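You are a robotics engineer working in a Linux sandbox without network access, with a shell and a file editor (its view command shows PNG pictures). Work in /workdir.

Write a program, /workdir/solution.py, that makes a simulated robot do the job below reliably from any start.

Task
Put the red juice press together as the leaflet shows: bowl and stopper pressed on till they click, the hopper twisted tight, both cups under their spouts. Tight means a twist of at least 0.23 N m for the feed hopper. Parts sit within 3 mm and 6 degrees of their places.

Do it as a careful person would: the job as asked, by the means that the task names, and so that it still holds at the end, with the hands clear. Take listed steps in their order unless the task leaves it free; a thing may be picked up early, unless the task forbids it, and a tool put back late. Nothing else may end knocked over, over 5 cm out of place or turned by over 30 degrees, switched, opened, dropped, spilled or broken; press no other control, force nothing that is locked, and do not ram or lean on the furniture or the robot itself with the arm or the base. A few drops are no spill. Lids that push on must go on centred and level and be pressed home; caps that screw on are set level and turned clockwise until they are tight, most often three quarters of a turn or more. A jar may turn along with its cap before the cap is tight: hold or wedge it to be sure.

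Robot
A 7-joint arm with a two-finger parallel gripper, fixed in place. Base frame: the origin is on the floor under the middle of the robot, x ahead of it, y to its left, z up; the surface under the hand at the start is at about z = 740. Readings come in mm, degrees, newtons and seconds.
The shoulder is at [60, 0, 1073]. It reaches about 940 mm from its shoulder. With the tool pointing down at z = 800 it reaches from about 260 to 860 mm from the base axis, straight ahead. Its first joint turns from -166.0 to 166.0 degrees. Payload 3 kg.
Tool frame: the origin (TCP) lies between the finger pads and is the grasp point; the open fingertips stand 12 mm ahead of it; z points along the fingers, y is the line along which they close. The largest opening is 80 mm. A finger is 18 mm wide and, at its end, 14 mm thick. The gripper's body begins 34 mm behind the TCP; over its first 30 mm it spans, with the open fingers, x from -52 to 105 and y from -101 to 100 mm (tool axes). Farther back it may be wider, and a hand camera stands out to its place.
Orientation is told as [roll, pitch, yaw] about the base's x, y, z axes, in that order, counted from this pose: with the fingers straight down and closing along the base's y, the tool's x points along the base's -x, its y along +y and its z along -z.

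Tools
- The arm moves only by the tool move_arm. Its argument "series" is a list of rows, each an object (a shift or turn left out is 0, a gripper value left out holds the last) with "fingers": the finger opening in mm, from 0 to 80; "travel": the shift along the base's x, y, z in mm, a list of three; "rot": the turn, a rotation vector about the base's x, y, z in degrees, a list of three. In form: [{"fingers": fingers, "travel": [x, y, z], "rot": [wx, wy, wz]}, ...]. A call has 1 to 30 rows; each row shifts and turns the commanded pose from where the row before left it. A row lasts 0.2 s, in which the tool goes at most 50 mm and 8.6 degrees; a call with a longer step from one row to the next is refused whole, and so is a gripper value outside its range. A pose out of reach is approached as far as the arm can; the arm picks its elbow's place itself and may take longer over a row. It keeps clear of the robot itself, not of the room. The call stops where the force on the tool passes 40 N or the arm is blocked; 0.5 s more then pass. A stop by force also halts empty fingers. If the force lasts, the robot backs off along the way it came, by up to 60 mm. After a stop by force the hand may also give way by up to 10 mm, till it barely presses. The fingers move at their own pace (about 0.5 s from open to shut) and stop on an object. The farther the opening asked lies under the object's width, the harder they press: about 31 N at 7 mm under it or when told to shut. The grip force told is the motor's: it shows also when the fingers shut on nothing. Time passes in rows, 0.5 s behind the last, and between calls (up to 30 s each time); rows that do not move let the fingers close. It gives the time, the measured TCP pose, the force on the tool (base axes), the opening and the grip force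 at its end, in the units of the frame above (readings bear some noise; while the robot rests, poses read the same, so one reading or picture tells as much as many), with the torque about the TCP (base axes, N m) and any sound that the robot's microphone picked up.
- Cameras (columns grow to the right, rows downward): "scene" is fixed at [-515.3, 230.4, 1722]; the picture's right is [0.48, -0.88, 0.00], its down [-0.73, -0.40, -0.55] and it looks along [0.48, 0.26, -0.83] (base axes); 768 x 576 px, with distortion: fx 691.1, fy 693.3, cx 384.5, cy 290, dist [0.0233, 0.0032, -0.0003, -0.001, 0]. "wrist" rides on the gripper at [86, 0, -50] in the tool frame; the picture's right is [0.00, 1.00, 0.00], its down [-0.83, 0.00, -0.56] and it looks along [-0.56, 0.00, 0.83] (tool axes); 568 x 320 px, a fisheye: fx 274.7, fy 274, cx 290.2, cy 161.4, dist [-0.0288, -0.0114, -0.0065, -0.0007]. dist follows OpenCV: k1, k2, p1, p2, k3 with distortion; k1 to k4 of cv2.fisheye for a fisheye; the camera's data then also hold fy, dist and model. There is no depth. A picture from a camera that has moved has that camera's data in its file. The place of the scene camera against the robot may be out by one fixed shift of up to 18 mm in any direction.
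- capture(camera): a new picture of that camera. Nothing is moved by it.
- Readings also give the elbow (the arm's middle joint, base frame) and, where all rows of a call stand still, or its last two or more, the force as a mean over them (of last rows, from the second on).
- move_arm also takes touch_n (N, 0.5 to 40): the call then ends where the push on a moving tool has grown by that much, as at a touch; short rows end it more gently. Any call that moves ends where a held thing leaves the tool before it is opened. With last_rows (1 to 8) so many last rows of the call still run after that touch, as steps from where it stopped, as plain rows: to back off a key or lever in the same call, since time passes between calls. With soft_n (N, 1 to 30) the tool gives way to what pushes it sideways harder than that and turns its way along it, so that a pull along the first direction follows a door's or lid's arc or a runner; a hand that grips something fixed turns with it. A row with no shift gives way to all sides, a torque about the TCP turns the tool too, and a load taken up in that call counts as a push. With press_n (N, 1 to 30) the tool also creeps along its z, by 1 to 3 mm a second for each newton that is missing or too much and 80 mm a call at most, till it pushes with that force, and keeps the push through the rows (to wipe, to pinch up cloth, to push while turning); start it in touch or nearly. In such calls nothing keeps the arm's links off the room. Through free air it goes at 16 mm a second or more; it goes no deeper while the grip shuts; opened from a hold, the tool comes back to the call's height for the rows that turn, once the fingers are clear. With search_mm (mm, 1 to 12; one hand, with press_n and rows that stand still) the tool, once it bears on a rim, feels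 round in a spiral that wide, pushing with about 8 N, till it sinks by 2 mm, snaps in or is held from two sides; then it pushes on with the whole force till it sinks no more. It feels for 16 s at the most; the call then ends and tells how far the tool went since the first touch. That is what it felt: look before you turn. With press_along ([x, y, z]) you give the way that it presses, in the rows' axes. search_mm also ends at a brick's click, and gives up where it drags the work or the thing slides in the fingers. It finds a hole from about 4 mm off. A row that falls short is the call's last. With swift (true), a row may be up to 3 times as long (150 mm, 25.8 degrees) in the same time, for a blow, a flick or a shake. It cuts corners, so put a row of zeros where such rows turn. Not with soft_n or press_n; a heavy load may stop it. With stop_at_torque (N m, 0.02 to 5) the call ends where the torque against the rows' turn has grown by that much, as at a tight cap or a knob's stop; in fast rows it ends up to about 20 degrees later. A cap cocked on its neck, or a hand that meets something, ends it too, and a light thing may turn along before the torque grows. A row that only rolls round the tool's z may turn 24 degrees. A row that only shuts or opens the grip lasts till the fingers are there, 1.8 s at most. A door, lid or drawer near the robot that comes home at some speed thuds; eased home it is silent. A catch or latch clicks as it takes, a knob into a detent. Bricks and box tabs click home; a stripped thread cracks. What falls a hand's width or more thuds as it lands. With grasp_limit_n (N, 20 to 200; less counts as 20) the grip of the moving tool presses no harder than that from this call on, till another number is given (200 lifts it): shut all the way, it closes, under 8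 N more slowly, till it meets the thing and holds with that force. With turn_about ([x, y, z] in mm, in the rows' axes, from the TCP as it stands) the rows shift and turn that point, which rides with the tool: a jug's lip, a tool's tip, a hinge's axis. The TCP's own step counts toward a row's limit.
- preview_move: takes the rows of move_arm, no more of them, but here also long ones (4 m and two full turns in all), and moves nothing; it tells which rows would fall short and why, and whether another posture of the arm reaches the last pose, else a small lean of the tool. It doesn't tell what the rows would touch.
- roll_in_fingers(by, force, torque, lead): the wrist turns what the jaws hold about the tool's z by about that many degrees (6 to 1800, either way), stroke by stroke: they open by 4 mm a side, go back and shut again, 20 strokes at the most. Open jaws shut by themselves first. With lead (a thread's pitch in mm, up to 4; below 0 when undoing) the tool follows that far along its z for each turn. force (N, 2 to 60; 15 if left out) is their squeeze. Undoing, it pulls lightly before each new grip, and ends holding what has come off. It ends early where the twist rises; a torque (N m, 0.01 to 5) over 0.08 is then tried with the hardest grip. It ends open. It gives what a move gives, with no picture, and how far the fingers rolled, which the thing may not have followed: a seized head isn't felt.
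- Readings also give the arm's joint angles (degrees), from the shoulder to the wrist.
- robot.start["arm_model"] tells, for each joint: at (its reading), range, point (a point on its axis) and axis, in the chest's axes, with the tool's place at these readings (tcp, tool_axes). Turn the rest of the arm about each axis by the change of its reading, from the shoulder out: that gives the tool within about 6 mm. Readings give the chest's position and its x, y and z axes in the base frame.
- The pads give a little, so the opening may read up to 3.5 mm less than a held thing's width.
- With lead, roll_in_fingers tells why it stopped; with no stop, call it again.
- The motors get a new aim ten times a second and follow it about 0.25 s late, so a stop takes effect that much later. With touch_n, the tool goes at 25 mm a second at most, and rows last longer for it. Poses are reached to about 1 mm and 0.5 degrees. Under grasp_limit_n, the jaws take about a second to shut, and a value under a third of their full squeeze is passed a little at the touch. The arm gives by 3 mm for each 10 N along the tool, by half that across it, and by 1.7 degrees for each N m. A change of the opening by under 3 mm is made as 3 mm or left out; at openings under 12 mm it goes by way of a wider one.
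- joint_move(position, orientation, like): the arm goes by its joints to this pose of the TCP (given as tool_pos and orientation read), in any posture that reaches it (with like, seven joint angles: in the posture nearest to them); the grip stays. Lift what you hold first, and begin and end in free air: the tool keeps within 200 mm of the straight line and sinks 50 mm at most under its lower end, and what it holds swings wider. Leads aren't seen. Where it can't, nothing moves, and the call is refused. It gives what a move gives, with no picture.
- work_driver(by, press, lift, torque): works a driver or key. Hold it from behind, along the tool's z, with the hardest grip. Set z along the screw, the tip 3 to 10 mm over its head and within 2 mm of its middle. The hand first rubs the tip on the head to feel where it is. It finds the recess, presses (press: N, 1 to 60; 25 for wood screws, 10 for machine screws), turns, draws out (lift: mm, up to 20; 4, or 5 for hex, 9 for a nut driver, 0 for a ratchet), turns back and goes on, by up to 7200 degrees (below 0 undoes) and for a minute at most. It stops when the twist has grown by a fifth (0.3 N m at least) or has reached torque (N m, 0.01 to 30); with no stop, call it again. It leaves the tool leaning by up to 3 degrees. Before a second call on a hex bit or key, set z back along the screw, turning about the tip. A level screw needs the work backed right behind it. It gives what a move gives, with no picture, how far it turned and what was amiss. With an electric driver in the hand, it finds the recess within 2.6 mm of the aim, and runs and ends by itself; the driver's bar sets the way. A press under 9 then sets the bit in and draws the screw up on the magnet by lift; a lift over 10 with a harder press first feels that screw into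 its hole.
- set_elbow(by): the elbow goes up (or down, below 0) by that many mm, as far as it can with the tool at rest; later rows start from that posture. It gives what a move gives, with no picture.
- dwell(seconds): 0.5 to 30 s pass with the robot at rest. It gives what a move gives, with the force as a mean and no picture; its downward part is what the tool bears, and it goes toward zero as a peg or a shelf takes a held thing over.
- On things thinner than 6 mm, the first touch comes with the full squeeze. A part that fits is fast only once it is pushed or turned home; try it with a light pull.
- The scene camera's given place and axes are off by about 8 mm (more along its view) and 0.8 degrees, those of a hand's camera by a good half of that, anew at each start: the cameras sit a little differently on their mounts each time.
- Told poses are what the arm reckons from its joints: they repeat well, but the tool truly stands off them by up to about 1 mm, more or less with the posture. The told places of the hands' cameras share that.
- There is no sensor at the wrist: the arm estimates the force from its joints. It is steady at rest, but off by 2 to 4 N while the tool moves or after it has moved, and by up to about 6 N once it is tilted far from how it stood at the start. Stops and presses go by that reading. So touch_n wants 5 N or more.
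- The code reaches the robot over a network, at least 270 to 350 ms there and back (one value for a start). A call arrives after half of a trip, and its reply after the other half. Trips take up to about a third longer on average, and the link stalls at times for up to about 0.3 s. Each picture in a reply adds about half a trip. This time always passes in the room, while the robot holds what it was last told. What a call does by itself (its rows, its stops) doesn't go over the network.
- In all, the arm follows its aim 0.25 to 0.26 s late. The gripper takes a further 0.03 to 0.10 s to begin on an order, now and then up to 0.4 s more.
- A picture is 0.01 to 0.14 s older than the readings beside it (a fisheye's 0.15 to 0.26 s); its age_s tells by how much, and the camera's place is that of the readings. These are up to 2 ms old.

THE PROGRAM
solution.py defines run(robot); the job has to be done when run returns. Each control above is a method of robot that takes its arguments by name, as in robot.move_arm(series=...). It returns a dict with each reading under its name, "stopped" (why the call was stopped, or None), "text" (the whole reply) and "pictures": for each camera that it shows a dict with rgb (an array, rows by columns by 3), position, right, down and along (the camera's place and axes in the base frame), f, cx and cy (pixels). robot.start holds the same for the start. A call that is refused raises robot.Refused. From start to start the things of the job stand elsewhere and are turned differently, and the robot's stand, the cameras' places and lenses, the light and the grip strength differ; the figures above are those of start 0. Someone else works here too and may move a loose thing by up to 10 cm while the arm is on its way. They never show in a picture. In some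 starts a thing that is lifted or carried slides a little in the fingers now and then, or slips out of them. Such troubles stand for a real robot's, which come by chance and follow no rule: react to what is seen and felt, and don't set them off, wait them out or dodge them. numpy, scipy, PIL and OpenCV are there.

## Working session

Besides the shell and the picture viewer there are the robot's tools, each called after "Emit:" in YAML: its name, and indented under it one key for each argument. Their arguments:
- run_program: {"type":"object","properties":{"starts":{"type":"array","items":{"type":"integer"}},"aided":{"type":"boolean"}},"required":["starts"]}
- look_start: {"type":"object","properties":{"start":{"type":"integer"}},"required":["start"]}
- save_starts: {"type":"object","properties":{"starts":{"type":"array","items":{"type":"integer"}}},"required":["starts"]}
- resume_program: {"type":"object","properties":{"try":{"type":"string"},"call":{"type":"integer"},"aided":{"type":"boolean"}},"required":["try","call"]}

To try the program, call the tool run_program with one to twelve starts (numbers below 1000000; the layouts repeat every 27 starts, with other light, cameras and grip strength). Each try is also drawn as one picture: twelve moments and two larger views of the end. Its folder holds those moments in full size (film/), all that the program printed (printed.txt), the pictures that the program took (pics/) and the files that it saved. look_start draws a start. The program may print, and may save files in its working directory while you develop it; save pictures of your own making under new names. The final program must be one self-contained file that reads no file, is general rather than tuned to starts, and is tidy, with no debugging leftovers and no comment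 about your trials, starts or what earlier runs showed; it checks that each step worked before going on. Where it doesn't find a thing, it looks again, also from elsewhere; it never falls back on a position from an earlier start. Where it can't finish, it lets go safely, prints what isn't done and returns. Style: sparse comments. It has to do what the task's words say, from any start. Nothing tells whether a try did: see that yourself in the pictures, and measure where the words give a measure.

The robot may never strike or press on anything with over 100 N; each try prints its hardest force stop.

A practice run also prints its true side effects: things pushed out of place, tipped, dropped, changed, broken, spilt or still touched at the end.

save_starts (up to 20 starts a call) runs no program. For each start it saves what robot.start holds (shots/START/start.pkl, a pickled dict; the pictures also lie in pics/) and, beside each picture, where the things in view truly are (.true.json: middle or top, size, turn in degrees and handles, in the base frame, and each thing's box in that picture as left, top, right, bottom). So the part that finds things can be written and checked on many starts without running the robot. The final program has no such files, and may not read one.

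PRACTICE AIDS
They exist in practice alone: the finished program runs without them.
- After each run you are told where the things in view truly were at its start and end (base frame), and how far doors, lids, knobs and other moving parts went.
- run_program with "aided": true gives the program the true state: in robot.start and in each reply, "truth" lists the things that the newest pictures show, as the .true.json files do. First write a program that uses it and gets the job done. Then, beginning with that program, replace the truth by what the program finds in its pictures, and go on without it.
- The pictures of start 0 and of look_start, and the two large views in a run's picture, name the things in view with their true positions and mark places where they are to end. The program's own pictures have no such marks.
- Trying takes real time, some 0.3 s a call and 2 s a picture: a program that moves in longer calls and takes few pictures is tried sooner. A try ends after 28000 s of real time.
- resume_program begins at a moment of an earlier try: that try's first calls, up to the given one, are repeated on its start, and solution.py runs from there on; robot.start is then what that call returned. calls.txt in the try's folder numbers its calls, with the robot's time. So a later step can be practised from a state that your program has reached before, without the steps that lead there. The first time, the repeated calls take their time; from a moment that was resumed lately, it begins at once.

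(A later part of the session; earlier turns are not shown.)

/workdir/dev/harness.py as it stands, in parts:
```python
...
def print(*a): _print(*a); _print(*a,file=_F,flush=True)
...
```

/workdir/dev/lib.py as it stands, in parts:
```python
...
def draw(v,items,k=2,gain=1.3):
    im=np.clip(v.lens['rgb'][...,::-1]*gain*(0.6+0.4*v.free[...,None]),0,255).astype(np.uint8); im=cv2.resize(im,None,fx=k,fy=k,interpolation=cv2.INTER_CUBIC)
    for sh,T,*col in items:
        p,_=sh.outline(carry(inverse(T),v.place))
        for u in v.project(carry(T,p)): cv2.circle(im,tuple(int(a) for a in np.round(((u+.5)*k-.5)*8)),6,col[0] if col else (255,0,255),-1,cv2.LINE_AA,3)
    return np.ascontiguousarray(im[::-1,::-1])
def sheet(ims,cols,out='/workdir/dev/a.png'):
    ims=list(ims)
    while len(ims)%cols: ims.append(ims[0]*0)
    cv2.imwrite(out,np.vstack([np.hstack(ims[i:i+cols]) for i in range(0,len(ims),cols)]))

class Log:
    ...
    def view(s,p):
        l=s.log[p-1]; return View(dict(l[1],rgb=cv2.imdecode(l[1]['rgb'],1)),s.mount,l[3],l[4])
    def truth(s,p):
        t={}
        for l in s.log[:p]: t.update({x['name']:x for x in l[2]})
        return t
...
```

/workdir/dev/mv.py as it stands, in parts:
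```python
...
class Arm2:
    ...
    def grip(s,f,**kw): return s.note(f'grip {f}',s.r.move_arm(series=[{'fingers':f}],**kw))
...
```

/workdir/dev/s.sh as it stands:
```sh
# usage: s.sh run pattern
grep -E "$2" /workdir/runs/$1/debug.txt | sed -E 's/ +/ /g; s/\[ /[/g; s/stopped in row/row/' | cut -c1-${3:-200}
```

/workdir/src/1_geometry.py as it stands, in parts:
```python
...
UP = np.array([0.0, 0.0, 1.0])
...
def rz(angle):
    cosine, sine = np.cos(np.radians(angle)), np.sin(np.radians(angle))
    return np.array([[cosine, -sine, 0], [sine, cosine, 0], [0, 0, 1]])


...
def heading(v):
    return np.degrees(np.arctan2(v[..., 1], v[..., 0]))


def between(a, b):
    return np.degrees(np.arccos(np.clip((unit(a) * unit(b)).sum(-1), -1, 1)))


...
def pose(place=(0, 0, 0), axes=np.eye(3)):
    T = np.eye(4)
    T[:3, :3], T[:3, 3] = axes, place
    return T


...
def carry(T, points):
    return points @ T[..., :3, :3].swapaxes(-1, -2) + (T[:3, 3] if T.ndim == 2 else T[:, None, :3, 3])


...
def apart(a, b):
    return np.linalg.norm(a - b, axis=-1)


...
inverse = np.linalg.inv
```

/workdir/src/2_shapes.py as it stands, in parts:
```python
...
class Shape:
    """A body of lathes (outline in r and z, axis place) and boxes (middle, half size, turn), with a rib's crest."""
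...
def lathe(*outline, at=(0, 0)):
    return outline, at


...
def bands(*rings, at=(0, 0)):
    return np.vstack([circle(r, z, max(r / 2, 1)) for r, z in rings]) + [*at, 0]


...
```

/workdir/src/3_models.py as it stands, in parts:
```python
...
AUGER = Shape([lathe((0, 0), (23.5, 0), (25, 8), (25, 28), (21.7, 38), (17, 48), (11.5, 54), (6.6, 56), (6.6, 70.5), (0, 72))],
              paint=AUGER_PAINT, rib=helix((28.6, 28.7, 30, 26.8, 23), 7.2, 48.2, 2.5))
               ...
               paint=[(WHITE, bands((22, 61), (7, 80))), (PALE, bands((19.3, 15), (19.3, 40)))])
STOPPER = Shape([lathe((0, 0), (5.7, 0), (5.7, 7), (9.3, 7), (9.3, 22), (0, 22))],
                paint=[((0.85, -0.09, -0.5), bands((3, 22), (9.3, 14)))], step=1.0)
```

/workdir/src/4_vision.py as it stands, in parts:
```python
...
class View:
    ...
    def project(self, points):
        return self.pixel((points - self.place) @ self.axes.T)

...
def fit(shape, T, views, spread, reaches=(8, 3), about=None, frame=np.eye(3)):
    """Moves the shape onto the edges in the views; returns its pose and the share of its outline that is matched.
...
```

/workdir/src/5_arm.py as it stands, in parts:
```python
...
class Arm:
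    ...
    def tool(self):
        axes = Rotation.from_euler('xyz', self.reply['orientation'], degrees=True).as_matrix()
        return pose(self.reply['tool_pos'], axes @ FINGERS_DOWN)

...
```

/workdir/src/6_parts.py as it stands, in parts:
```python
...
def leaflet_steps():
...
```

```bash
cd /workdir; for s in 28 33; do echo == $s; awk '/verify pusher/{f=1} f' runs/024_start$s/debug.txt | sed -E 's/ +/ /g; s/\[ /[/g; s/stopped in row/row/' | cut -c1-260 | head -28; done
```

```text
== 28
 [773 p208 1386s c210] verify pusher <[432.8 444.4 928.5] [-0.1 -0.2 135.5] err[-1.4 1.3 0.5] tilt 0/0> 0.49 [-0.23 0.85 0.67] 0.17 0.10
 [782 p211 1398s c212] locate stopper <[361.2 592.3 739.6] [0. -0. -0.] err[-1.8 0.3 -0.4] tilt 0/0> 0.33
 [782 p211 1398s c213] plan True 17 0.00 10.00 <[359.9 592.6 764. ] [-15. -2.6 -9.7]> <[512.9 451. 881.2] [-179.6 -0.1 10. ]>
 [788 p212 1413s c213] aim [-0.77 -0.67 -0.15] [-0.34 -0.17 0.2 ]
 [788 p212 1413s c213] before grasp stopper <[360. 592.6 739.3] [0. -0. -0.] err[-3. 0.6 -0.7] tilt 0/0> 0.51 0.30 [-1.17 0.31 -0.27]
 [788 p212 1413s c213] grasp stopper <[360.9 592.4 739.2] [-0. -0. -0.] err[-2.1 0.4 -0.8] tilt 0/0>
 [792 p212 1419s c213] gripped 17.10 [-1.5 0.2 -1.9]
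 [794 p213 1421s c213] inspect stopper <[360.8 592.3 763.9] [0.1 0. 0.2] err[-2.2 0.3 -2.1] tilt 0/0> 0.09 <[0.1 -0. 0. ] [0. 0. -0.]> <[367.6 590.7 763. ] [1.4 3.7 0. ] err[5.3 -1.5 -3. ] tilt 4/0> 0.62 <[-8.3 0.1 2.4] [-0.3 3.9 0.2]>
 [799 p214 1436s c214] inspect stopper <[511.7 450.7 890. ] [-0.1 0.1 -164.3] err[-6.3 -0.3 0. ] tilt 0/4> 0.26 <[0.4 -0. 0.1] [0. 0. 0.]> <[510. 450.8 888.3] [0.1 0.4 -164.1] err[-8. -0.3 -1.7] tilt 0/4> 0.65 <[-0.8 -0. 2.1] [0.2 0.1 -0.2]>
 [799 p214 1436s c214] motor <[433.6 443.2 740. ] [-0. -0. 135.4] err[-0.5 0.4 0. ] tilt 0/0 yaw 0.4> 0.47 [0.59 -0.32 0.18]
 SLIDE stopper 800 [1.7 0.5 2. ] tilt 4 z 893.0
 [801 p214 1441s c214] lowered 5.48 [-1.9 -1.3 0.9] True
 [802 p214 1442s c214] lowered 5.50 [-2.1 -1.4 1.6] True
 [804 p214 1445s c214] lowered 5.80 [-2.5 -0.5 0.8] True
 [806 p214 1448s c214] lowered 5.70 [-2.4 -0.6 1.8] True
 [808 p214 1452s c214] lowered 5.90 [-1.4 -0.3 1.2] True
 [810 p214 1455s c214] lowered 5.80 [-1.7 0. 2. ] True
 [812 p214 1458s c214] lowered 5.90 [-2.2 0.6 2. ] True
 [814 p214 1461s c214] lowered 5.58 [-2. 0.2 1.7] True
 [816 p214 1464s c214] lowered 5.90 [-2.4 0.1 0.4] True
 [818 p214 1468s c214] lowered 5.30 [-2.2 0.7 0.7] True
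 [820 p214 1471s c214] lowered 5.98 [-1.5 0.7 1.5] True
 [822 p214 1474s c214] lowered 5.88 [-1.5 0.4 0.8] True
 [824 p214 1477s c214] lowered 5.78 [-1.2 0.5 1. ] True
 [826 p214 1480s c214] lowered 5.88 [-0.7 -0.1 0.6] True
 [832 p215 1488s c214] inspect stopper <[511.6 450.3 889.7] [0.1 0.4 -164.6] err[-8.4 0.2 -2.3] tilt 0/4> 0.63 <[0.1 -0. 0. ] [0. 0. 0.]> <[512.2 450.3 889.9] [0.3 0.3 -164.7] err[-7.9 0.2 -2.1] tilt 0/4> 0.66 <[0.6 -0. -0.4] [-0. 0.1 0.1]>
 [832 p215 1488s c214] motor <[433.5 443.3 740. ] [-0. -0. 135.4] err[-0.5 0.6 0. ] tilt 0/0 yaw 0.4> 0.48 [0.55 -0.16 0.22]
 SLIDE stopper 844 [-13.2 13. 252.9] tilt 1 z 778.0
== 33
 [376 p88 630s c52] verify pusher <[412.5 512.3 928. ] [-0.2 -0.4 15.2] err[0.1 -0.6 0. ] tilt 0/0> 0.46 [0.44 0.23 0.43] 0.45 0.10
 [389 p91 656s c53] locate stopper <[210.3 530.2 748.4] [0. -0. 0.] err[0.3 -0.8 0.4] tilt 0/0> 0.42
 [389 p91 656s c54] plan True 17 0.00 10.00 <[209. 530.2 772.8] [0. 0. -10.]> <[332. 504.7 881. ] [0.3 0.1 -10. ]>
 [394 p92 664s c54] aim [-0.07 -0.31 -0.08] [0.09 0.12 0.19]
 [394 p92 664s c54] before grasp stopper <[211.2 530.4 748.4] [-0. -0. 0.] err[1.2 -0.6 0.4] tilt 0/0> 0.59 0.27 [0.85 0.22 0.01]
 [394 p92 664s c54] grasp stopper <[210.5 530.3 748.7] [0. -0. 0.] err[0.5 -0.7 0.7] tilt 0/0>
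 [398 p92 671s c54] gripped 16.80 [1.6 -0.5 0.2]
 [400 p93 672s c54] inspect stopper <[210.9 529.7 773.3] [0.1 0.2 0.2] err[1. -0.3 1.3] tilt 0/0> 0.39 <[-0.2 -0. -0. ] [0. -0. -0.]> <[217.2 529.9 768.8] [0.3 3.5 0.1] err[7.9 -0.2 -3.2] tilt 4/0> 0.65 <[-7. 0. 5.7] [-0.2 3.3 0.1]>
 [405 p94 680s c54] inspect stopper <[333.6 504.8 889.2] [-0. -0.2 0.3] err[7.5 -0.2 -2.8] tilt 0/4> 0.68 <[-0.1 0. -0. ] [-0. 0. -0.]> <[334.4 504.8 888.6] [-0. 0.9 0.4] err[8.6 -0.2 -3.4] tilt 1/4> 0.72 <[-1.4 0. 0.7] [-0. 1.1 -0. ]>
 [405 p94 680s c54] motor <[412.3 512.1 739.5] [-0. 0. -44.8] err[0.2 -0. -0.5] tilt 0/0 yaw 0.2> 0.54 [0.24 0.09 -0.05]
 [407 p94 685s c54] lowered 4.95 [1.3 0.5 0.9] True
 [408 p94 686s c54] lowered 4.85 [0.9 0.2 1.4] True
 [414 p95 694s c54] inspect stopper <[332.8 505. 888.6] [-0.1 0.3 0.3] err[6.8 0. -3.4] tilt 0/3> 0.67 <[0.1 0. 0. ] [0. 0. -0.]> <[332.6 505. 888.5] [-0.1 1.6 0.3] err[6.9 0. -3.5] tilt 2/3> 0.69 <[-0.4 -0. 0. ] [0. 1.3 -0. ]>
 [414 p95 694s c55] motor <[412. 511.9 739.6] [-0. 0. -44.9] err[-0. -0.3 -0.4] tilt 0/0 yaw 0.1> 0.55 [0.01 -0.16 -0.01]
 [427 p98 717s c55] check motor <[412.2 512.1 739.5] [-0. 0. -44.9] err[0.1 0. -0.5] tilt 0/0 yaw 0.1> 0.49
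 [432 p99 730s c55] inspect stopper <[333.5 504.4 889.1] [-0.1 -0.1 0. ] err[7.5 -0.6 -2.9] tilt 0/4> 0.69 <[0. -0. 0.] [0. 0. -0.]> <[333.4 504.4 889. ] [-0.2 1.1 0.1] err[7.6 -0.6 -3. ] tilt 1/4> 0.70 <[-0.5 0. 0. ] [0.1 1.2 -0.1]>
 [434 p99 734s c55] lowered 5.03 [1.1 0.2 -0.4] True
 [435 p99 735s c55] lowered 4.93 [1.6 -0.1 0.7] True
 [441 p100 743s c55] inspect stopper <[333.3 504.7 889.3] [-0.1 -0.1 0. ] err[7.3 -0.3 -3.7] tilt 0/4> 0.68 <[0. -0. 0.] [0. 0. 0.]> <[333. 504.6 889.2] [-0.2 1.3 0.1] err[7.2 -0.3 -3.8] tilt 1/4> 0.71 <[-0.4 -0. -0.1] [0.1 1.4 -0.1]>
 [441 p100 743s c55] motor <[412.3 512. 739.5] [-0. 0. -44.9] err[0.2 -0.2 -0.5] tilt 0/0 yaw 0.1> 0.54 [0.1 -0.18 -0.06]
 [454 p103 766s c56] check motor <[412.4 512.2 739.5] [-0. 0. -44.9] err[0.3 0.1 -0.5] tilt 0/0 yaw 0.1> 0.49
 [459 p104 778s c56] inspect stopper <[333.4 504.9 889.1] [0.1 0.3 0.2] err[7.5 -0.2 -2.9] tilt 0/3> 0.67 <[0.1 -0. 0. ] [0. 0. 0.]> <[332.9 504.8 889.2] [-0. 1.7 0.3] err[7.2 -0.2 -2.8] tilt 2/3> 0.68 <[-0.2 -0. -0.2] [0.1 1.5 -0.1]>
 [461 p104 782s c56] lowered 4.93 [1.3 0. 0.3] True
 [462 p104 784s c56] lowered 4.93 [0.4 -0.3 1.1] True
stopper: it does not go in
 [468 p105 800s c56] inspect stopper <[587.2 372.6 778.5] [0. -0.3 90.1] err[0.1 7.6 -3.5] tilt 0/4> 0.68 <[0. 0. 0.] [0. 0. -0.]> <[587.2 372.8 778.3] [-0.8 0.4 90.2] err[0.1 7.9 -3.7] tilt 1/4> 0.69 <[-0.6 0. 0.2] [0.1 0.9 -0.1]>
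 [470 p105 805s c56] lowered -3.08 [1.2 -2.2 0.3] True
 [482 p108 822s c57] locate stopper <[587.7 365.2 748.4] [-0. 0. -0.] err[-0.3 0.2 0.4] tilt 0/0> 0.14
```

```bash
cd /workdir; cat > dev/t12.py <<'E'
exec(open('/workdir/dev/lib.py').read())
L=Log('024_start33')
ims=[]
for p in (92,93,94):
    v=L.view(p); t=L.truth(p)['spout stopper']; print(p,t['centre'],t['tilt'],t['yaw'],t['foot_top_z'],v.tool[:3,3])
    e=[e for e in L.events if e[0]==p and e[1][0] in('inspect','before grasp')][0]
    items=[(STOPPER,pose(np.array(t['centre'])-UP*11),(0,255,0))]
    if e[1][0]=='inspect': items.append((STOPPER,e[1][5],(255,0,255)))
    a=draw(v,[],4); b=draw(v,items,4)
    c=(np.array([568,320])-v.project(np.array(t['centre'])))*4
    x,y=int(np.clip(c[0],300,1900)),int(np.clip(c[1],250,1030))
    ims+= [a[y-250:y+250,x-300:x+300],b[y-250:y+250,x-300:x+300]]
sheet([ims[i] for i in (0,2,4,1,3,5)],3)
E
python dev/t12.py
```

```text
92 [210.0, 531.0, 759.0] 0 88.0 [748.0, 770.0] [201.24 529.97 817.23]
93 [210.0, 530.0, 783.0] 0 88.0 [772.0, 795.0] [209.55 529.71 797.65]
94 [326.0, 505.0, 903.0] 4 89.0 [892.0, 915.0] [323.95 504.71 917.44]
```

View /workdir/dev/a.png

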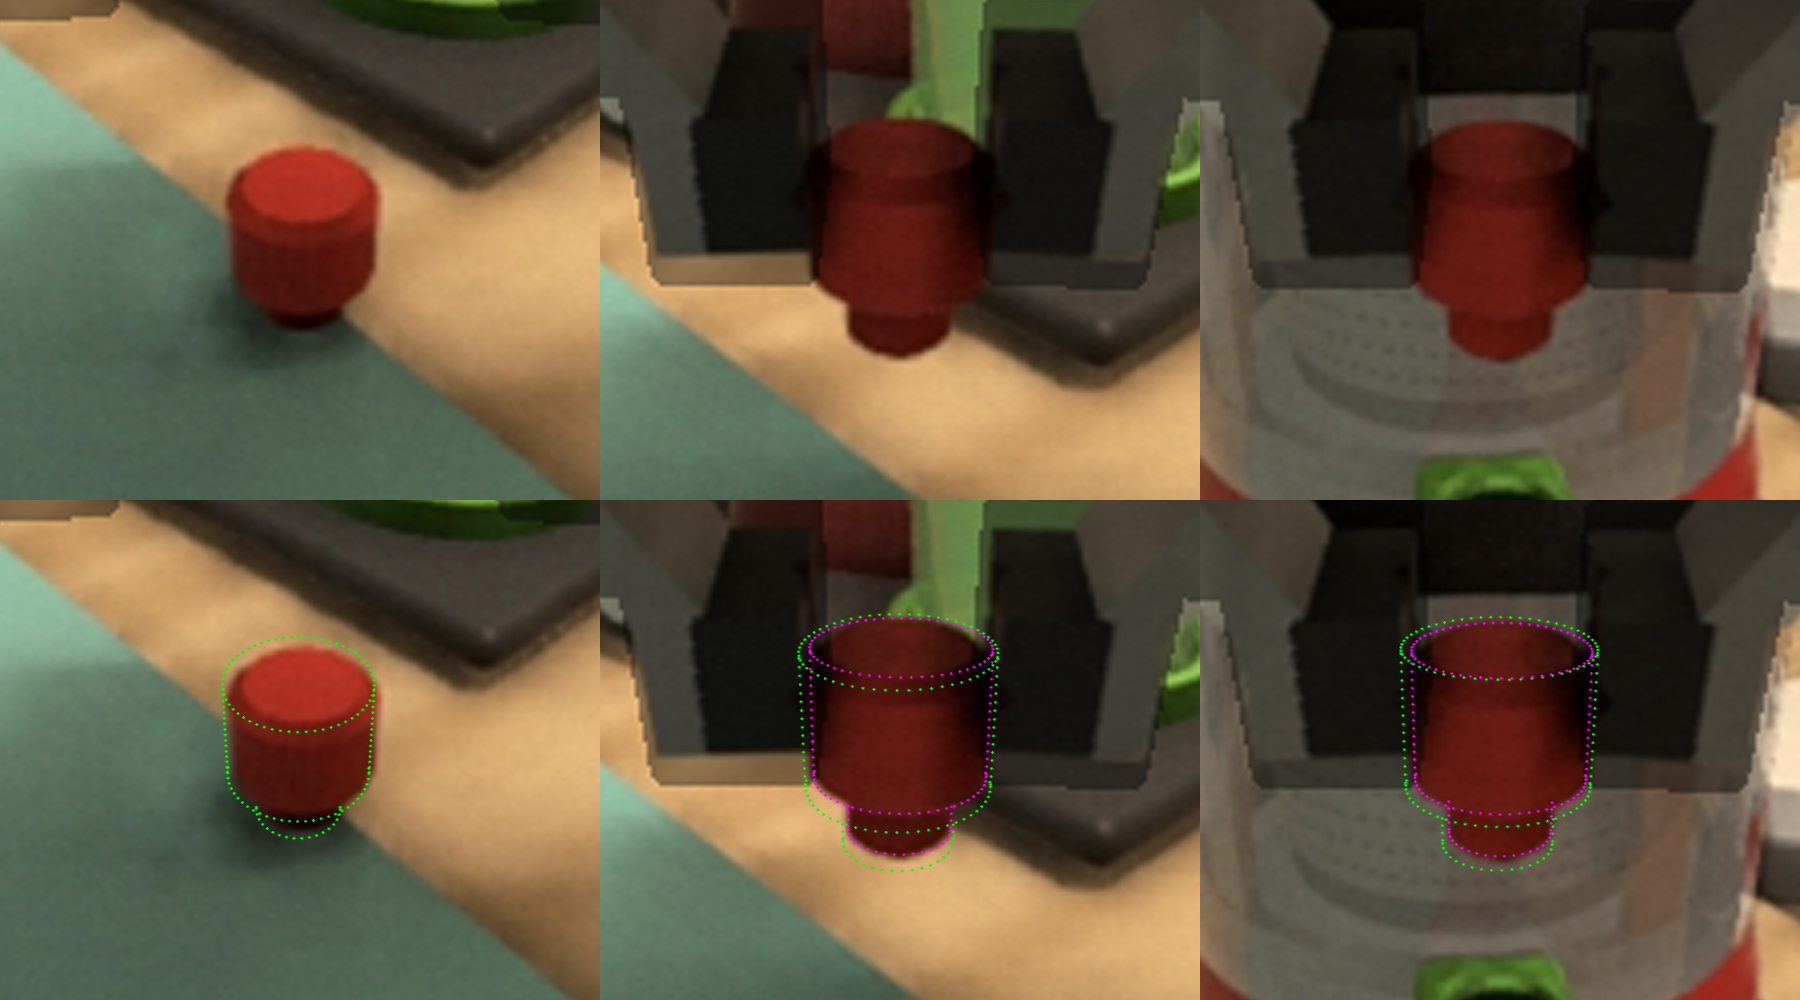

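```bash
cd /workdir; cat > dev/t13.py <<'E'
exec(open('/workdir/dev/lib.py').read())
from scipy.optimize import minimize
scenes=[]
for run in ('024_start26','024_start28','024_start33','024_start36'):
    L=Log(run)
    e=[e for e in L.events if e[1][0]=='grasp' and e[1][1]=='stopper'][0]
    p=e[0]; t=L.truth(p)['spout stopper']; print(run,p,t)
    scenes.append(([L.view(q) for q in range(p-3,p+1)],pose(np.array(t['centre'])-UP*11),L.view(p+1)))
def model(x):
    R,c,cz,r,h,tc,H,b=x
    return Shape([lathe((0,0),(r-tc,0),(r,tc),(r,h),(R-b,h),(R,h+b),(R,H-cz),(R-c,H),(0,H))],paint=[((0.85,-0.09,-0.5),bands((3,22),(9.3,14)))],step=1.0)
x=np.array([8.9,1.5,1.5,5.3,7,0.01,22,0.01])
sh=model(x); ims=[]
for vs,T,vh in scenes:
    T2,q=fit(sh,T,vs,[2,2,.1,0,0,0],(4,3,3)); print(T2[:3,3]-T[:3,3],q)
    for v in vs[1:]:
        b=draw(v,[(sh,T2,(0,255,0))],8); c=(np.array([568,320])-v.project(carry(T2,sh.middle)))*8
        x0,y0=int(np.clip(c[0],240,4300)),int(np.clip(c[1],260,2300)); ims.append(b[y0-260:y0+260,x0-240:x0+240])
sheet([ims[i] for i in (1,4,7,10,2,5,8,11)],4)
E
python dev/t13.py
```

```text
024_start26 96 {'name': 'spout stopper', 'centre': [93.0, 795.0, 759.0], 'size': [19.0, 19.0, 22.0], 'yaw': 105.0, 'tilt': 0, 'foot_top_z': [748.0, 770.0]}
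024_start28 212 {'name': 'spout stopper', 'centre': [363.0, 592.0, 751.0], 'size': [19.0, 19.0, 22.0], 'yaw': -51.0, 'tilt': 0, 'foot_top_z': [740.0, 762.0]}
024_start33 92 {'name': 'spout stopper', 'centre': [210.0, 531.0, 759.0], 'size': [19.0, 19.0, 22.0], 'yaw': 88.0, 'tilt': 0, 'foot_top_z': [748.0, 770.0]}
024_start36 92 {'name': 'spout stopper', 'centre': [194.0, 693.0, 759.0], 'size': [19.0, 19.0, 22.0], 'yaw': -81.0, 'tilt': 0, 'foot_top_z': [748.0, 770.0]}
[ 0.57  0.69 -0.01] 0.5954244014051931
[-1.27  0.12  0.03] 0.6026264939857918
[ 0.31 -0.69 -0.09] 0.6642393902308075
[-0.57 -0.67  0.03] 0.6568861330764953
```

View /workdir/dev/a.png

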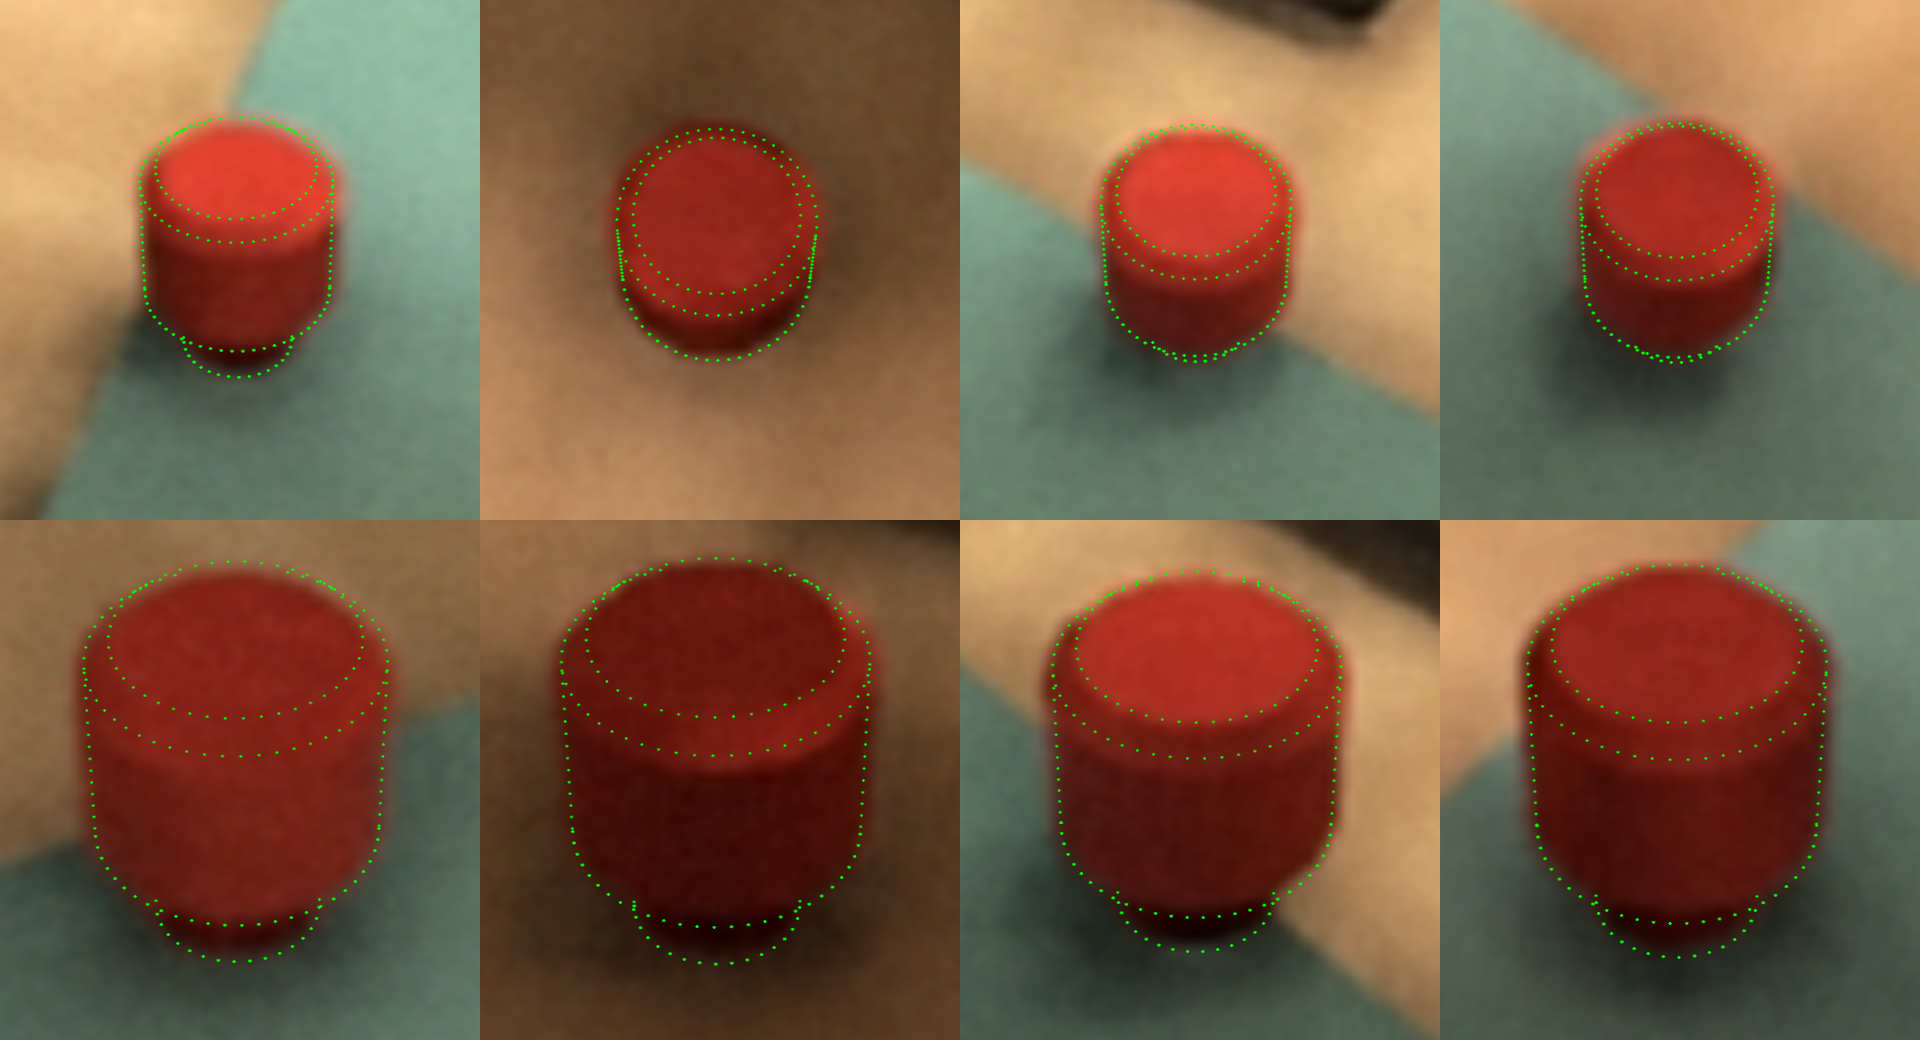

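```bash
cd /workdir; cat > dev/t13.py <<'E'
exec(open('/workdir/dev/lib.py').read())
scenes=[]
for run in ('024_start26','024_start28','024_start33','024_start36'):
    L=Log(run)
    e=[e for e in L.events if e[1][0]=='grasp' and e[1][1]=='stopper'][0]
    p=e[0]; t=L.truth(p)['spout stopper']
    pl=[e for e in L.events if e[1][0]=='plan' and e[0]<=p][-1]
    e2=[e for e in L.events if e[1][0]=='inspect' and e[0]==p+1][0]
    scenes.append(([L.view(q) for q in range(p-3,p+1)],pose(np.array(t['centre'])-UP*11),L.view(p+1),e2[2]))
def model(x):
    r0,r,h,Rb,R,z,Rt=x
    return Shape([lathe((0,0),(r0,0),(r,h),(Rb,h),(R,z),(Rt,22),(0,22))],paint=[((0.85,-0.09,-0.5),bands((3,22),(9.3,14)))],step=1.0)
def score(x,show=False):
    sh=model(x); s=0; ims=[]
    for vs,T,vh,ih in scenes:
        T2,q=fit(sh,T,vs,[2,2,.1,0,0,0],(3,3)); 
        T3,q3=fit(sh,vh.tool@ih,[vh],[1,.5,1,.1,1,.1],(6,3),vh.tool[:3,3],vh.tool[:3,:3])
        s+=q+q3*.5
        if show:
            print(T2[:3,3]-T[:3,3],q,(inverse(vh.tool)@T3@inverse(ih))[:3,3],q3)
            for v,TT in ((vs[-1],T2),(vh,T3)):
                b=draw(v,[(sh,TT,(0,255,0))],7); c=(np.array([568,320])-v.project(carry(TT,sh.middle)))*7
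                x0,y0=int(np.clip(c[0],240,3700)),int(np.clip(c[1],260,1980)); ims.append(b[y0-260:y0+260,x0-240:x0+240])
    if show: sheet(ims[::2]+ims[1::2],4)
    return s
x=np.array([5,5,7,9,9.5,19.5,7.5]); best=score(x)
for st in (.6,.3,.3,.15):
    for i in range(7):
        for d in (st,-st):
            y=x.copy(); y[i]+=d; s=score(y)
            if s>best: best,x=s,y; break
    print(x,best)
score(x,True)
E
python dev/t13.py
```

```text
[ 4.4  5.6  7.6  8.4  9.5 20.1  7.5] 3.850320004833576
[ 4.4  5.9  7.6  8.4  9.5 19.8  7.2] 3.9361235660488796
[ 4.4  6.2  7.6  8.7  9.2 19.8  7.2] 3.9781283901335045
[ 4.55  6.35  7.75  8.7   9.35 19.8   7.2 ] 4.060513826954118
[ 0.63  0.12 -0.08] 0.6971254686264915 [-0.49  0.22  1.43] 0.5292984958612782
[-1.43  0.14 -0.01] 0.7236589348253988 [-1.76  0.23 -1.2 ] 0.5683801045693277
[ 0.12 -0.6  -0.15] 0.7244634525294208 [-0.03  0.07  1.28] 0.6462684010444578
[-0.55 -0.62 -0.04] 0.7267389451770014 [-0.58  0.19  0.42] 0.6331070501165472
```

View /workdir/dev/a.png

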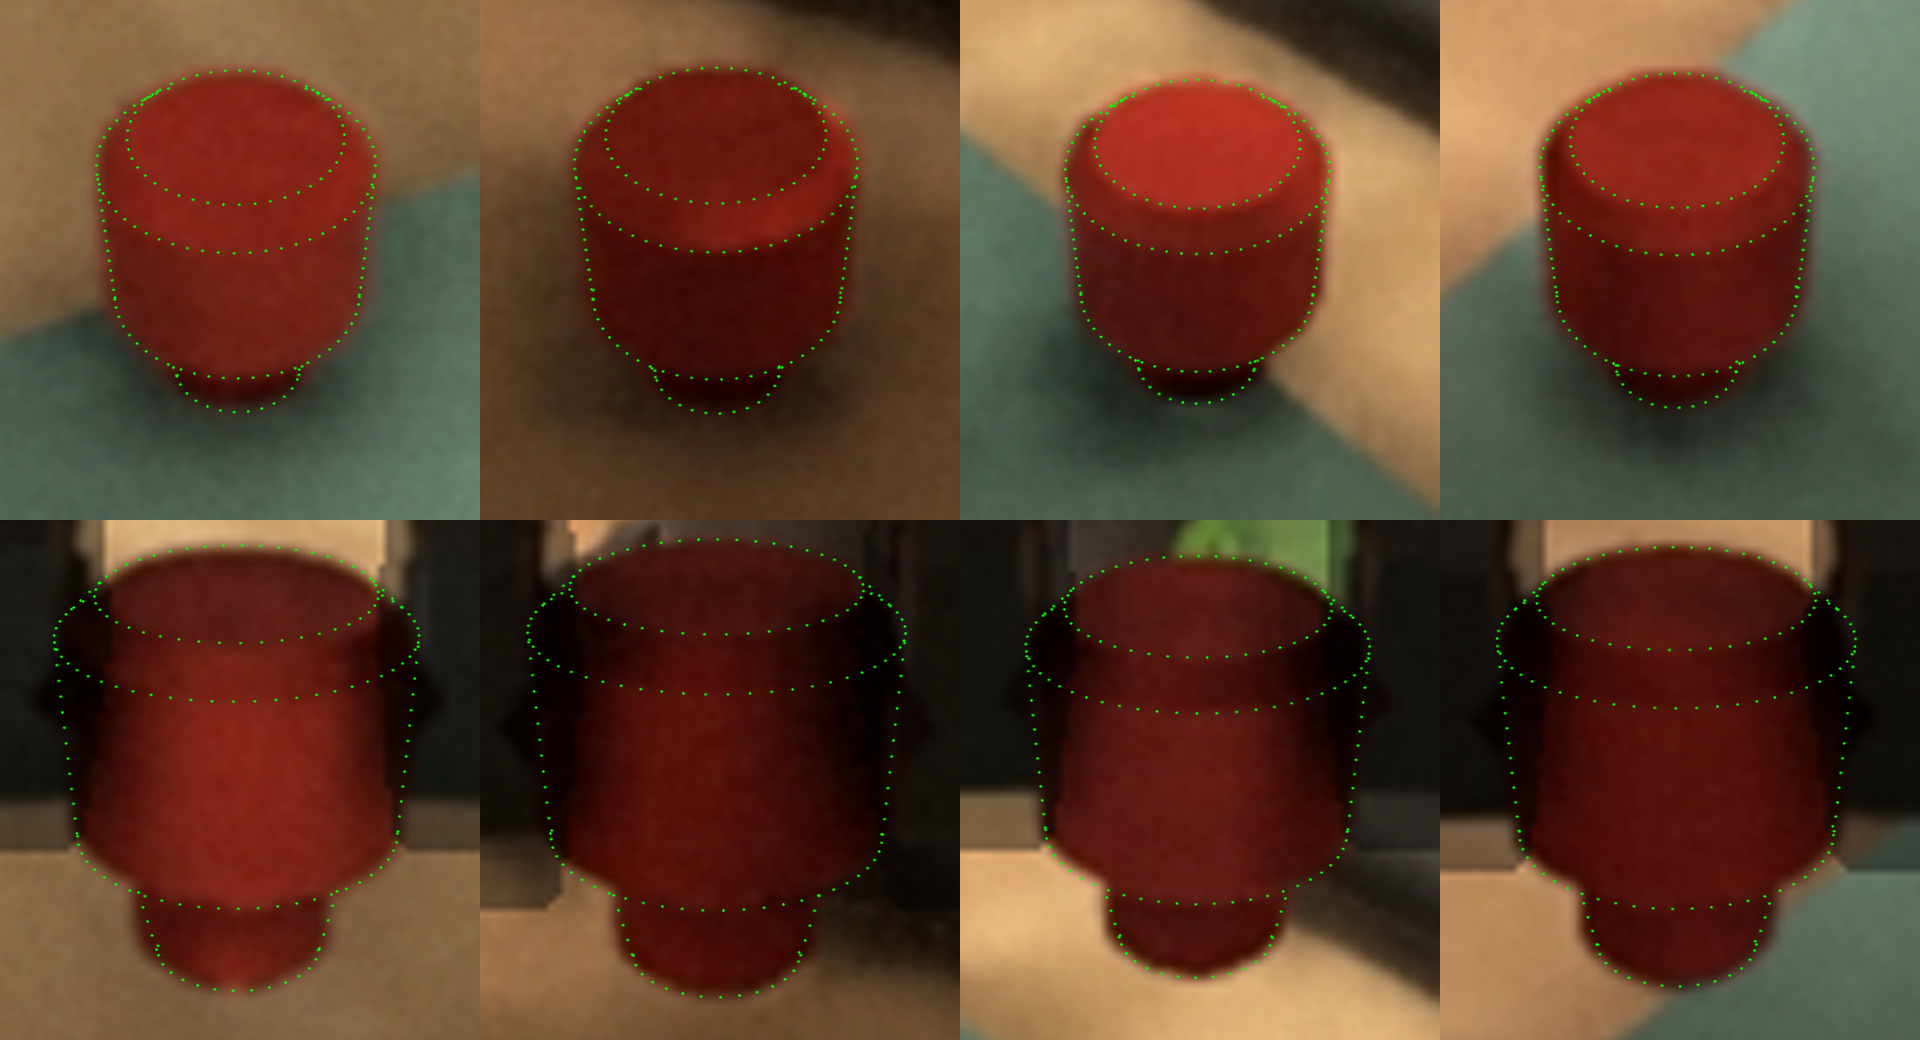

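```bash
cd /workdir; grep -h "SLIDE" runs/02*/debug.txt runs/01[4-9]*/debug.txt | sed -E 's/ +/ /g; s/\[ /[/g' | awk '{k=$2; c[k]++; if(c[k]<=14) print}' | sort -k2,3 | cut -c1-80 | paste - - | head -70
```

```text
 SLIDE auger 360 [-1.2 -0.4 3.2] tilt 1 z 1034.0	 SLIDE bowl 155 [2. 1.7 -0.1] tilt 1 z 924.0
 SLIDE pusher 272 [-23.3 -17.3 162.9] tilt 0 z 788.0	 SLIDE pusher 378 [0. 0.3 3. ] tilt 0 z 1100.0
 SLIDE pusher 732 [0.7 2.4 0.5] tilt 0 z 1048.0	 SLIDE pusher 753 [-2.4 -1.6 0.1] tilt 1 z 1133.0
 SLIDE pusher 762 [2.5 1.5 -0.3] tilt 0 z 968.0	 SLIDE stopper 1008 [-82.7 -208.6 242.7] tilt 130 z 763.0
 SLIDE stopper 427 [-4.2 15. 137.6] tilt 0 z 759.0	 SLIDE stopper 526 [19.1 15.3 144.8] tilt 0 z 759.0
 SLIDE stopper 569 [1.2 0.3 2.2] tilt 1 z 876.0	 SLIDE stopper 638 [1.3 0.6 2.4] tilt 4 z 900.0
 SLIDE stopper 664 [0.5 0.9 2.7] tilt 2 z 900.0	 SLIDE stopper 703 [2.2 0.3 1.5] tilt 6 z 866.0
 SLIDE stopper 753 [-0.3 1. -2.3] tilt 7 z 864.0	 SLIDE stopper 766 [1.2 1.2 1.9] tilt 4 z 875.0
 SLIDE stopper 800 [1.7 0.5 2. ] tilt 4 z 893.0	 SLIDE stopper 840 [0.8 -0.2 3.1] tilt 15 z 1025.0
 SLIDE stopper 882 [1.4 -1.2 1.8] tilt 6 z 880.0	 SLIDE stopper 972 [0.6 1.2 2.1] tilt 12 z 999.0
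 SLIDE stopper 973 [-0.4 -1.5 4.7] tilt 10 z 1024.0	
```

```bash
cd /workdir; cat > dev/t14.py <<'E'
exec(open('/workdir/dev/lib.py').read())
TN={'juice cup':'juice cup','pulp cup':'pulp cup','bowl':'juicing bowl','wiper cage':'wiper cage','strainer':'strainer basket','auger':'auger','hopper':'feed hopper','pusher':'pusher','stopper':'spout stopper'}
for run in sorted(glob.glob('/workdir/runs/02[1-4]*/log2.pkl')):
    L=Log(run.split('/')[-2]); first=None; out=[]
    for e in L.events:
        if e[1][0]=='plan': first=None
        if e[1][0]=='inspect':
            l=L.log[e[0]-1]; t=[t for t in l[2] if t['name']==TN[e[1][1]]]
            if not t: continue
            t=t[0]; rel=(np.array(t['centre'])-l[3][:3,3])
            relt=rel@l[3][:3,:3]
            if first is None: first=relt,t['tilt']
            elif apart(relt,first[0])>1.8 or abs(t['tilt']-first[1])>2:
                out.append(f"{e[1][1]} p{e[0]} d{(relt-first[0]).round(1)} g{(-UP@l[3][:3,:3]).round(1)} tilt {first[1]}>{t['tilt']}"); first=relt,t['tilt']
    print(run.split('/')[-2],*out,sep='\n   ')
E
python dev/t14.py
```

```text
022_start26
   stopper p84 d[-0.4  0.3 -0.6] g[0.2 0.  1. ] tilt 0>4
   stopper p85 d[ 0.6  0.3 -0.8] g[0.2 0.  1. ] tilt 4>0
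   stopper p90 d[ 0.2 -0.8 -0.3] g[0.2 0.  1. ] tilt 0>4
   stopper p94 d[-0.3  0.3  3. ] g[0.4 0.  0.9] tilt 4>4
   stopper p95 d[-0.  -0.3  0. ] g[ 0.4 -0.   0.9] tilt 4>1
   stopper p106 d[1.2 1.6 2.4] g[ 0.3 -0.   1. ] tilt 3>4
   stopper p107 d[ 1.  -0.5 -0.6] g[ 0.3 -0.   1. ] tilt 4>1
   stopper p111 d[-0.2 -0.   2.5] g[ 0.4 -0.   0.9] tilt 1>3
   stopper p112 d[ 1.3 -0.4 -1. ] g[ 0.4 -0.   0.9] tilt 3>7
   stopper p118 d[ 0.   0.7 -0.5] g[0.2 0.  1. ] tilt 0>4
024_start26
   auger p70 d[-0.7  0.4  0.4] g[-0.  0.  1.] tilt 0>3
   pusher p89 d[-0.  -0.1  2.4] g[ 0. -0.  1.] tilt 0>0
   stopper p104 d[ 1.6 -0.5  1.3] g[0.3 0.  1. ] tilt 2>3
   stopper p118 d[0.2 0.5 0.5] g[ 0.2 -0.   1. ] tilt 0>4
   stopper p119 d[-0.3  0.4 -0.7] g[0.2 0.  1. ] tilt 4>1
   stopper p123 d[ 0.1 -0.8 -0.1] g[0.3 0.  1. ] tilt 1>4
   stopper p128 d[0.5 0.8 3.1] g[0.3 0.  1. ] tilt 4>2
   stopper p135 d[0.1 0.6 0.6] g[ 0.1 -0.   1. ] tilt 1>5
   stopper p141 d[0.8 0.8 1.2] g[0.3 0.  1. ] tilt 1>5
   stopper p146 d[0.4 0.3 2.1] g[0.3 0.  1. ] tilt 5>4
   stopper p147 d[ 0.5 -0.3 -0.5] g[ 0.3 -0.   1. ] tilt 4>1
   stopper p151 d[0.7 0.1 2.2] g[ 0.3 -0.   1. ] tilt 1>1
   stopper p152 d[ 0.9 -0.6  2.3] g[ 0.3 -0.   0.9] tilt 1>6
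   stopper p162 d[-0.7  0.8 -0.6] g[0.3 0.  1. ] tilt 0>5
   stopper p167 d[0.9 0.5 7.4] g[0.3 0.  1. ] tilt 5>4
024_start28
   bowl p42 d[ 1.6  1.1 -0.4] g[0. 0. 1.] tilt 0>0
   hopper p101 d[0.3 1.7 0.6] g[0.2 0.  1. ] tilt 7>0
   pusher p200 d[1.2 1.5 1.5] g[-0. -0.  1.] tilt 0>0
   stopper p214 d[1.4 0.6 1.9] g[0.2 0.  1. ] tilt 0>4
   stopper p227 d[ 0.1 -0.4 -1.1] g[-0. -0.  1.] tilt 0>4
   stopper p233 d[ 1.1 -0.1  0.1] g[0.2 0.  1. ] tilt 0>4
   stopper p238 d[-1.2  0.1  5.4] g[0.2 0.  1. ] tilt 4>5
   stopper p250 d[ 0.3  0.2 -0.7] g[ 0.2 -0.   1. ] tilt 0>5
024_start33
   hopper p75 d[ 0.3 -0.   0.1] g[0.3 0.  1. ] tilt 5>0
   stopper p94 d[-0.7  0.1 -0.1] g[0.2 0.  1. ] tilt 0>4
024_start36
   hopper p75 d[-0.2 -0.   0.7] g[ 0.2 -0.   1. ] tilt 6>0
   stopper p94 d[-0.2 -0.5  0.1] g[0.2 0.  1. ] tilt 0>4
   stopper p120 d[-1.   0.3  1. ] g[-0.8 -0.   0.6] tilt 92>15
   stopper p126 d[-0.3  1.5  0.1] g[ 0.2 -0.   1. ] tilt 1>4
   stopper p143 d[-0.4  1.5  0.1] g[0.2 0.  1. ] tilt 1>4
   stopper p148 d[-0.6 -0.6  3.9] g[0.2 0.  1. ] tilt 4>4
   stopper p149 d[0.5 0.5 2. ] g[0.3 0.  1. ] tilt 4>5
```

```bash
cd /workdir; python - <<'E'
import re
p='src/3_models.py'; s=open(p).read()
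s=s.replace("lathe((0, 0), (5.7, 0), (5.7, 7), (9.3, 7), (9.3, 22), (0, 22))","lathe((0, 0), (4.8, 0), (6.1, 7.6), (8.7, 7.6), (9.4, 19.8), (7.2, 22), (0, 22))")
open(p,'w').write(s)
E
cat > dev/t15.py <<'E'
exec(open('/workdir/dev/lib.py').read())
TN={'juice cup':'juice cup','pulp cup':'pulp cup','bowl':'juicing bowl','wiper cage':'wiper cage','strainer':'strainer basket','auger':'auger','hopper':'feed hopper','pusher':'pusher','stopper':'spout stopper'}
P={p.name:p for p in leaflet_steps()}
def old(part,grip,ih,view):
    tool=view.tool; placing = tool @ ih, [view]
    T, quality = fit(part.shape, *placing, [0.4, 0.15, 0.15, 0.1, 0.2, 0.3], (3, 3), tool[:3, 3], tool[:3, :3])
    slid, better = fit(part.shape, *placing, [4, 0.5, 4, 1, 6, 2], (24, 10, 4, 3), tool[:3, 3], tool[:3, :3])
    return inverse(tool) @ (slid if better > max(0.25, 1.2 * quality + 0.02) else T),quality,better
def new(part,grip,ih,view):
    tool=view.tool; placing = tool @ ih, [view]
    pivot=carry(tool,UP*grip.ahead); frame=rz(heading(tool[:3,1])-90)
    pv=3 if part.shape in (STOPPER,AUGER) else 0.2
    T, quality = fit(part.shape, *placing, [0.3, 0.15, 0.2, 0.1, pv, 0.3], (3, 3), pivot, frame)
    slid, better = fit(part.shape, *placing, [0.3, 0.3, 4, 0.5, 4, 1], (24, 10, 4, 3), pivot, frame)
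    return inverse(tool) @ (slid if better > max(0.25, 1.2 * quality + 0.02) else T),quality,better
res={}
for run in sorted(glob.glob('/workdir/runs/02[2-4]*/log2.pkl')):
    L=Log(run.split('/')[-2]); st=None
    for e in L.events:
        if e[1][0]=='plan': st=None; pl=e
        if e[1][0]=='inspect':
            part=P[e[1][1]]; l=L.log[e[0]-1]; t=[t for t in l[2] if t['name']==TN[e[1][1]]]
            if st is None: st=[e[2],e[2]]; grip=[g for g in part.grips if g.height==pl[1][2] and g.radius==pl[1][3]]; grip=grip[0] if grip else part.grips[0]
            v=L.view(e[0]); row=[]
            for i,f in enumerate((old,new)):
                st[i],q,b=f(part,grip,st[i],v); T=v.tool@st[i]
                if t:
                    off=[0,-11,41] if part.name=='bowl' else part.shape.middle
                    err=(carry(T,np.array(off,float))-t[0]['centre'])@rz(heading(v.tool[:3,1])-90)
                    row+=[*err,between(T[:3,2],UP)-t[0]['tilt'],q,b]
            if t: res.setdefault(part.name,[]).append((run.split('/')[-2],e[0],np.array(row)))
pickle.dump(res,open('/workdir/dev/insp.pkl','wb'))
for k,v in res.items():
    a=np.array([x[2] for x in v]); print(k,len(a)); print('  mean',a.mean(0),'\n  rms ',np.sqrt((a**2).mean(0)),'\n  max ',np.abs(a).max(0))
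E
time python dev/t15.py
```

```text
hopper 10
  mean [-0.51 -0.08  0.12  0.16  0.66  0.69 -0.51 -0.08  0.13  0.16  0.67  0.68] 
  rms  [0.69 0.62 0.7  0.32 0.66 0.69 0.69 0.62 0.62 0.32 0.67 0.68] 
  max  [1.16 1.14 1.29 0.49 0.71 0.73 1.13 1.16 1.12 0.49 0.71 0.72]
pusher 13
  mean [ 0.43 -0.15  1.46  0.4   0.43  0.51  0.37 -0.17  1.44  0.5   0.41  0.5 ] 
  rms  [0.78 0.29 2.26 0.58 0.44 0.52 0.88 0.31 2.44 0.74 0.43 0.51] 
  max  [1.51 0.57 3.66 1.66 0.6  0.62 1.56 0.57 4.03 1.99 0.6  0.61]
stopper 88
  mean [ 2.28 -0.2  -0.8  -0.07  0.45  0.64 -0.17 -0.23  0.33  0.32  0.42  0.53] 
  rms  [2.97 0.54 1.72 2.29 0.5  0.64 1.48 0.54 1.28 2.7  0.46 0.53] 
  max  [12.69  1.12 12.35 14.45  0.73  0.73  9.91  1.13  9.83 13.57  0.66  0.66]
juice cup 8
  mean [-0.35  0.39  0.11  0.02  0.41  0.48 -0.09  0.35 -0.16  0.01  0.4   0.45] 
  rms  [0.8  0.66 0.41 0.61 0.42 0.49 0.72 0.6  0.34 0.42 0.4  0.45] 
  max  [1.39 1.25 0.75 0.97 0.49 0.53 1.36 1.05 0.5  0.76 0.46 0.5 ]
pulp cup 8
  mean [ 0.05  0.08  0.02 -0.03  0.6   0.69  0.2   0.09 -0.19 -0.06  0.6   0.66] 
  rms  [0.48 0.68 0.49 0.59 0.61 0.7  0.57 0.69 0.48 0.49 0.6  0.66] 
  max  [0.95 1.46 0.89 0.97 0.67 0.75 0.81 1.46 0.75 0.91 0.67 0.7 ]
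bowl 8
  mean [-0.17  0.5   0.23  0.24  0.3   0.37 -0.08  0.51  0.15  0.25  0.3   0.36] 
  rms  [0.72 0.93 0.51 0.26 0.32 0.37 0.74 0.92 0.57 0.27 0.32 0.36] 
  max  [1.5  2.01 1.03 0.37 0.43 0.44 1.56 1.98 1.13 0.38 0.43 0.43]
wiper cage 8
  mean [0.08 0.32 0.02 0.05 0.52 0.57 0.07 0.31 0.06 0.02 0.52 0.56] 
  rms  [0.31 0.49 0.47 0.31 0.52 0.57 0.33 0.49 0.45 0.3  0.53 0.57] 
  max  [0.65 0.98 0.95 0.76 0.57 0.62 0.7  0.98 0.95 0.76 0.57 0.62]
strainer 8
  mean [-0.16  0.07 -0.37  0.13  0.55  0.61 -0.09  0.03 -0.42  0.08  0.55  0.6 ] 
  rms  [0.38 0.41 0.5  0.34 0.55 0.61 0.43 0.41 0.62 0.28 0.55 0.6 ] 
  max  [0.74 0.9  0.8  0.64 0.63 0.64 0.76 0.9  1.33 0.58 0.63 0.64]
auger 8
  mean [-0.22  0.09 -0.67  0.25  0.47  0.55 -0.14  0.09 -0.71  0.42  0.48  0.53] 
  rms  [0.51 0.52 0.76 1.36 0.48 0.55 0.43 0.53 0.79 1.09 0.49 0.53] 
  max  [1.2  0.72 1.22 2.63 0.54 0.6  0.96 0.73 1.18 2.16 0.54 0.55]
real	0m21.720s
user	0m42.804s
sys	0m0.120s
```

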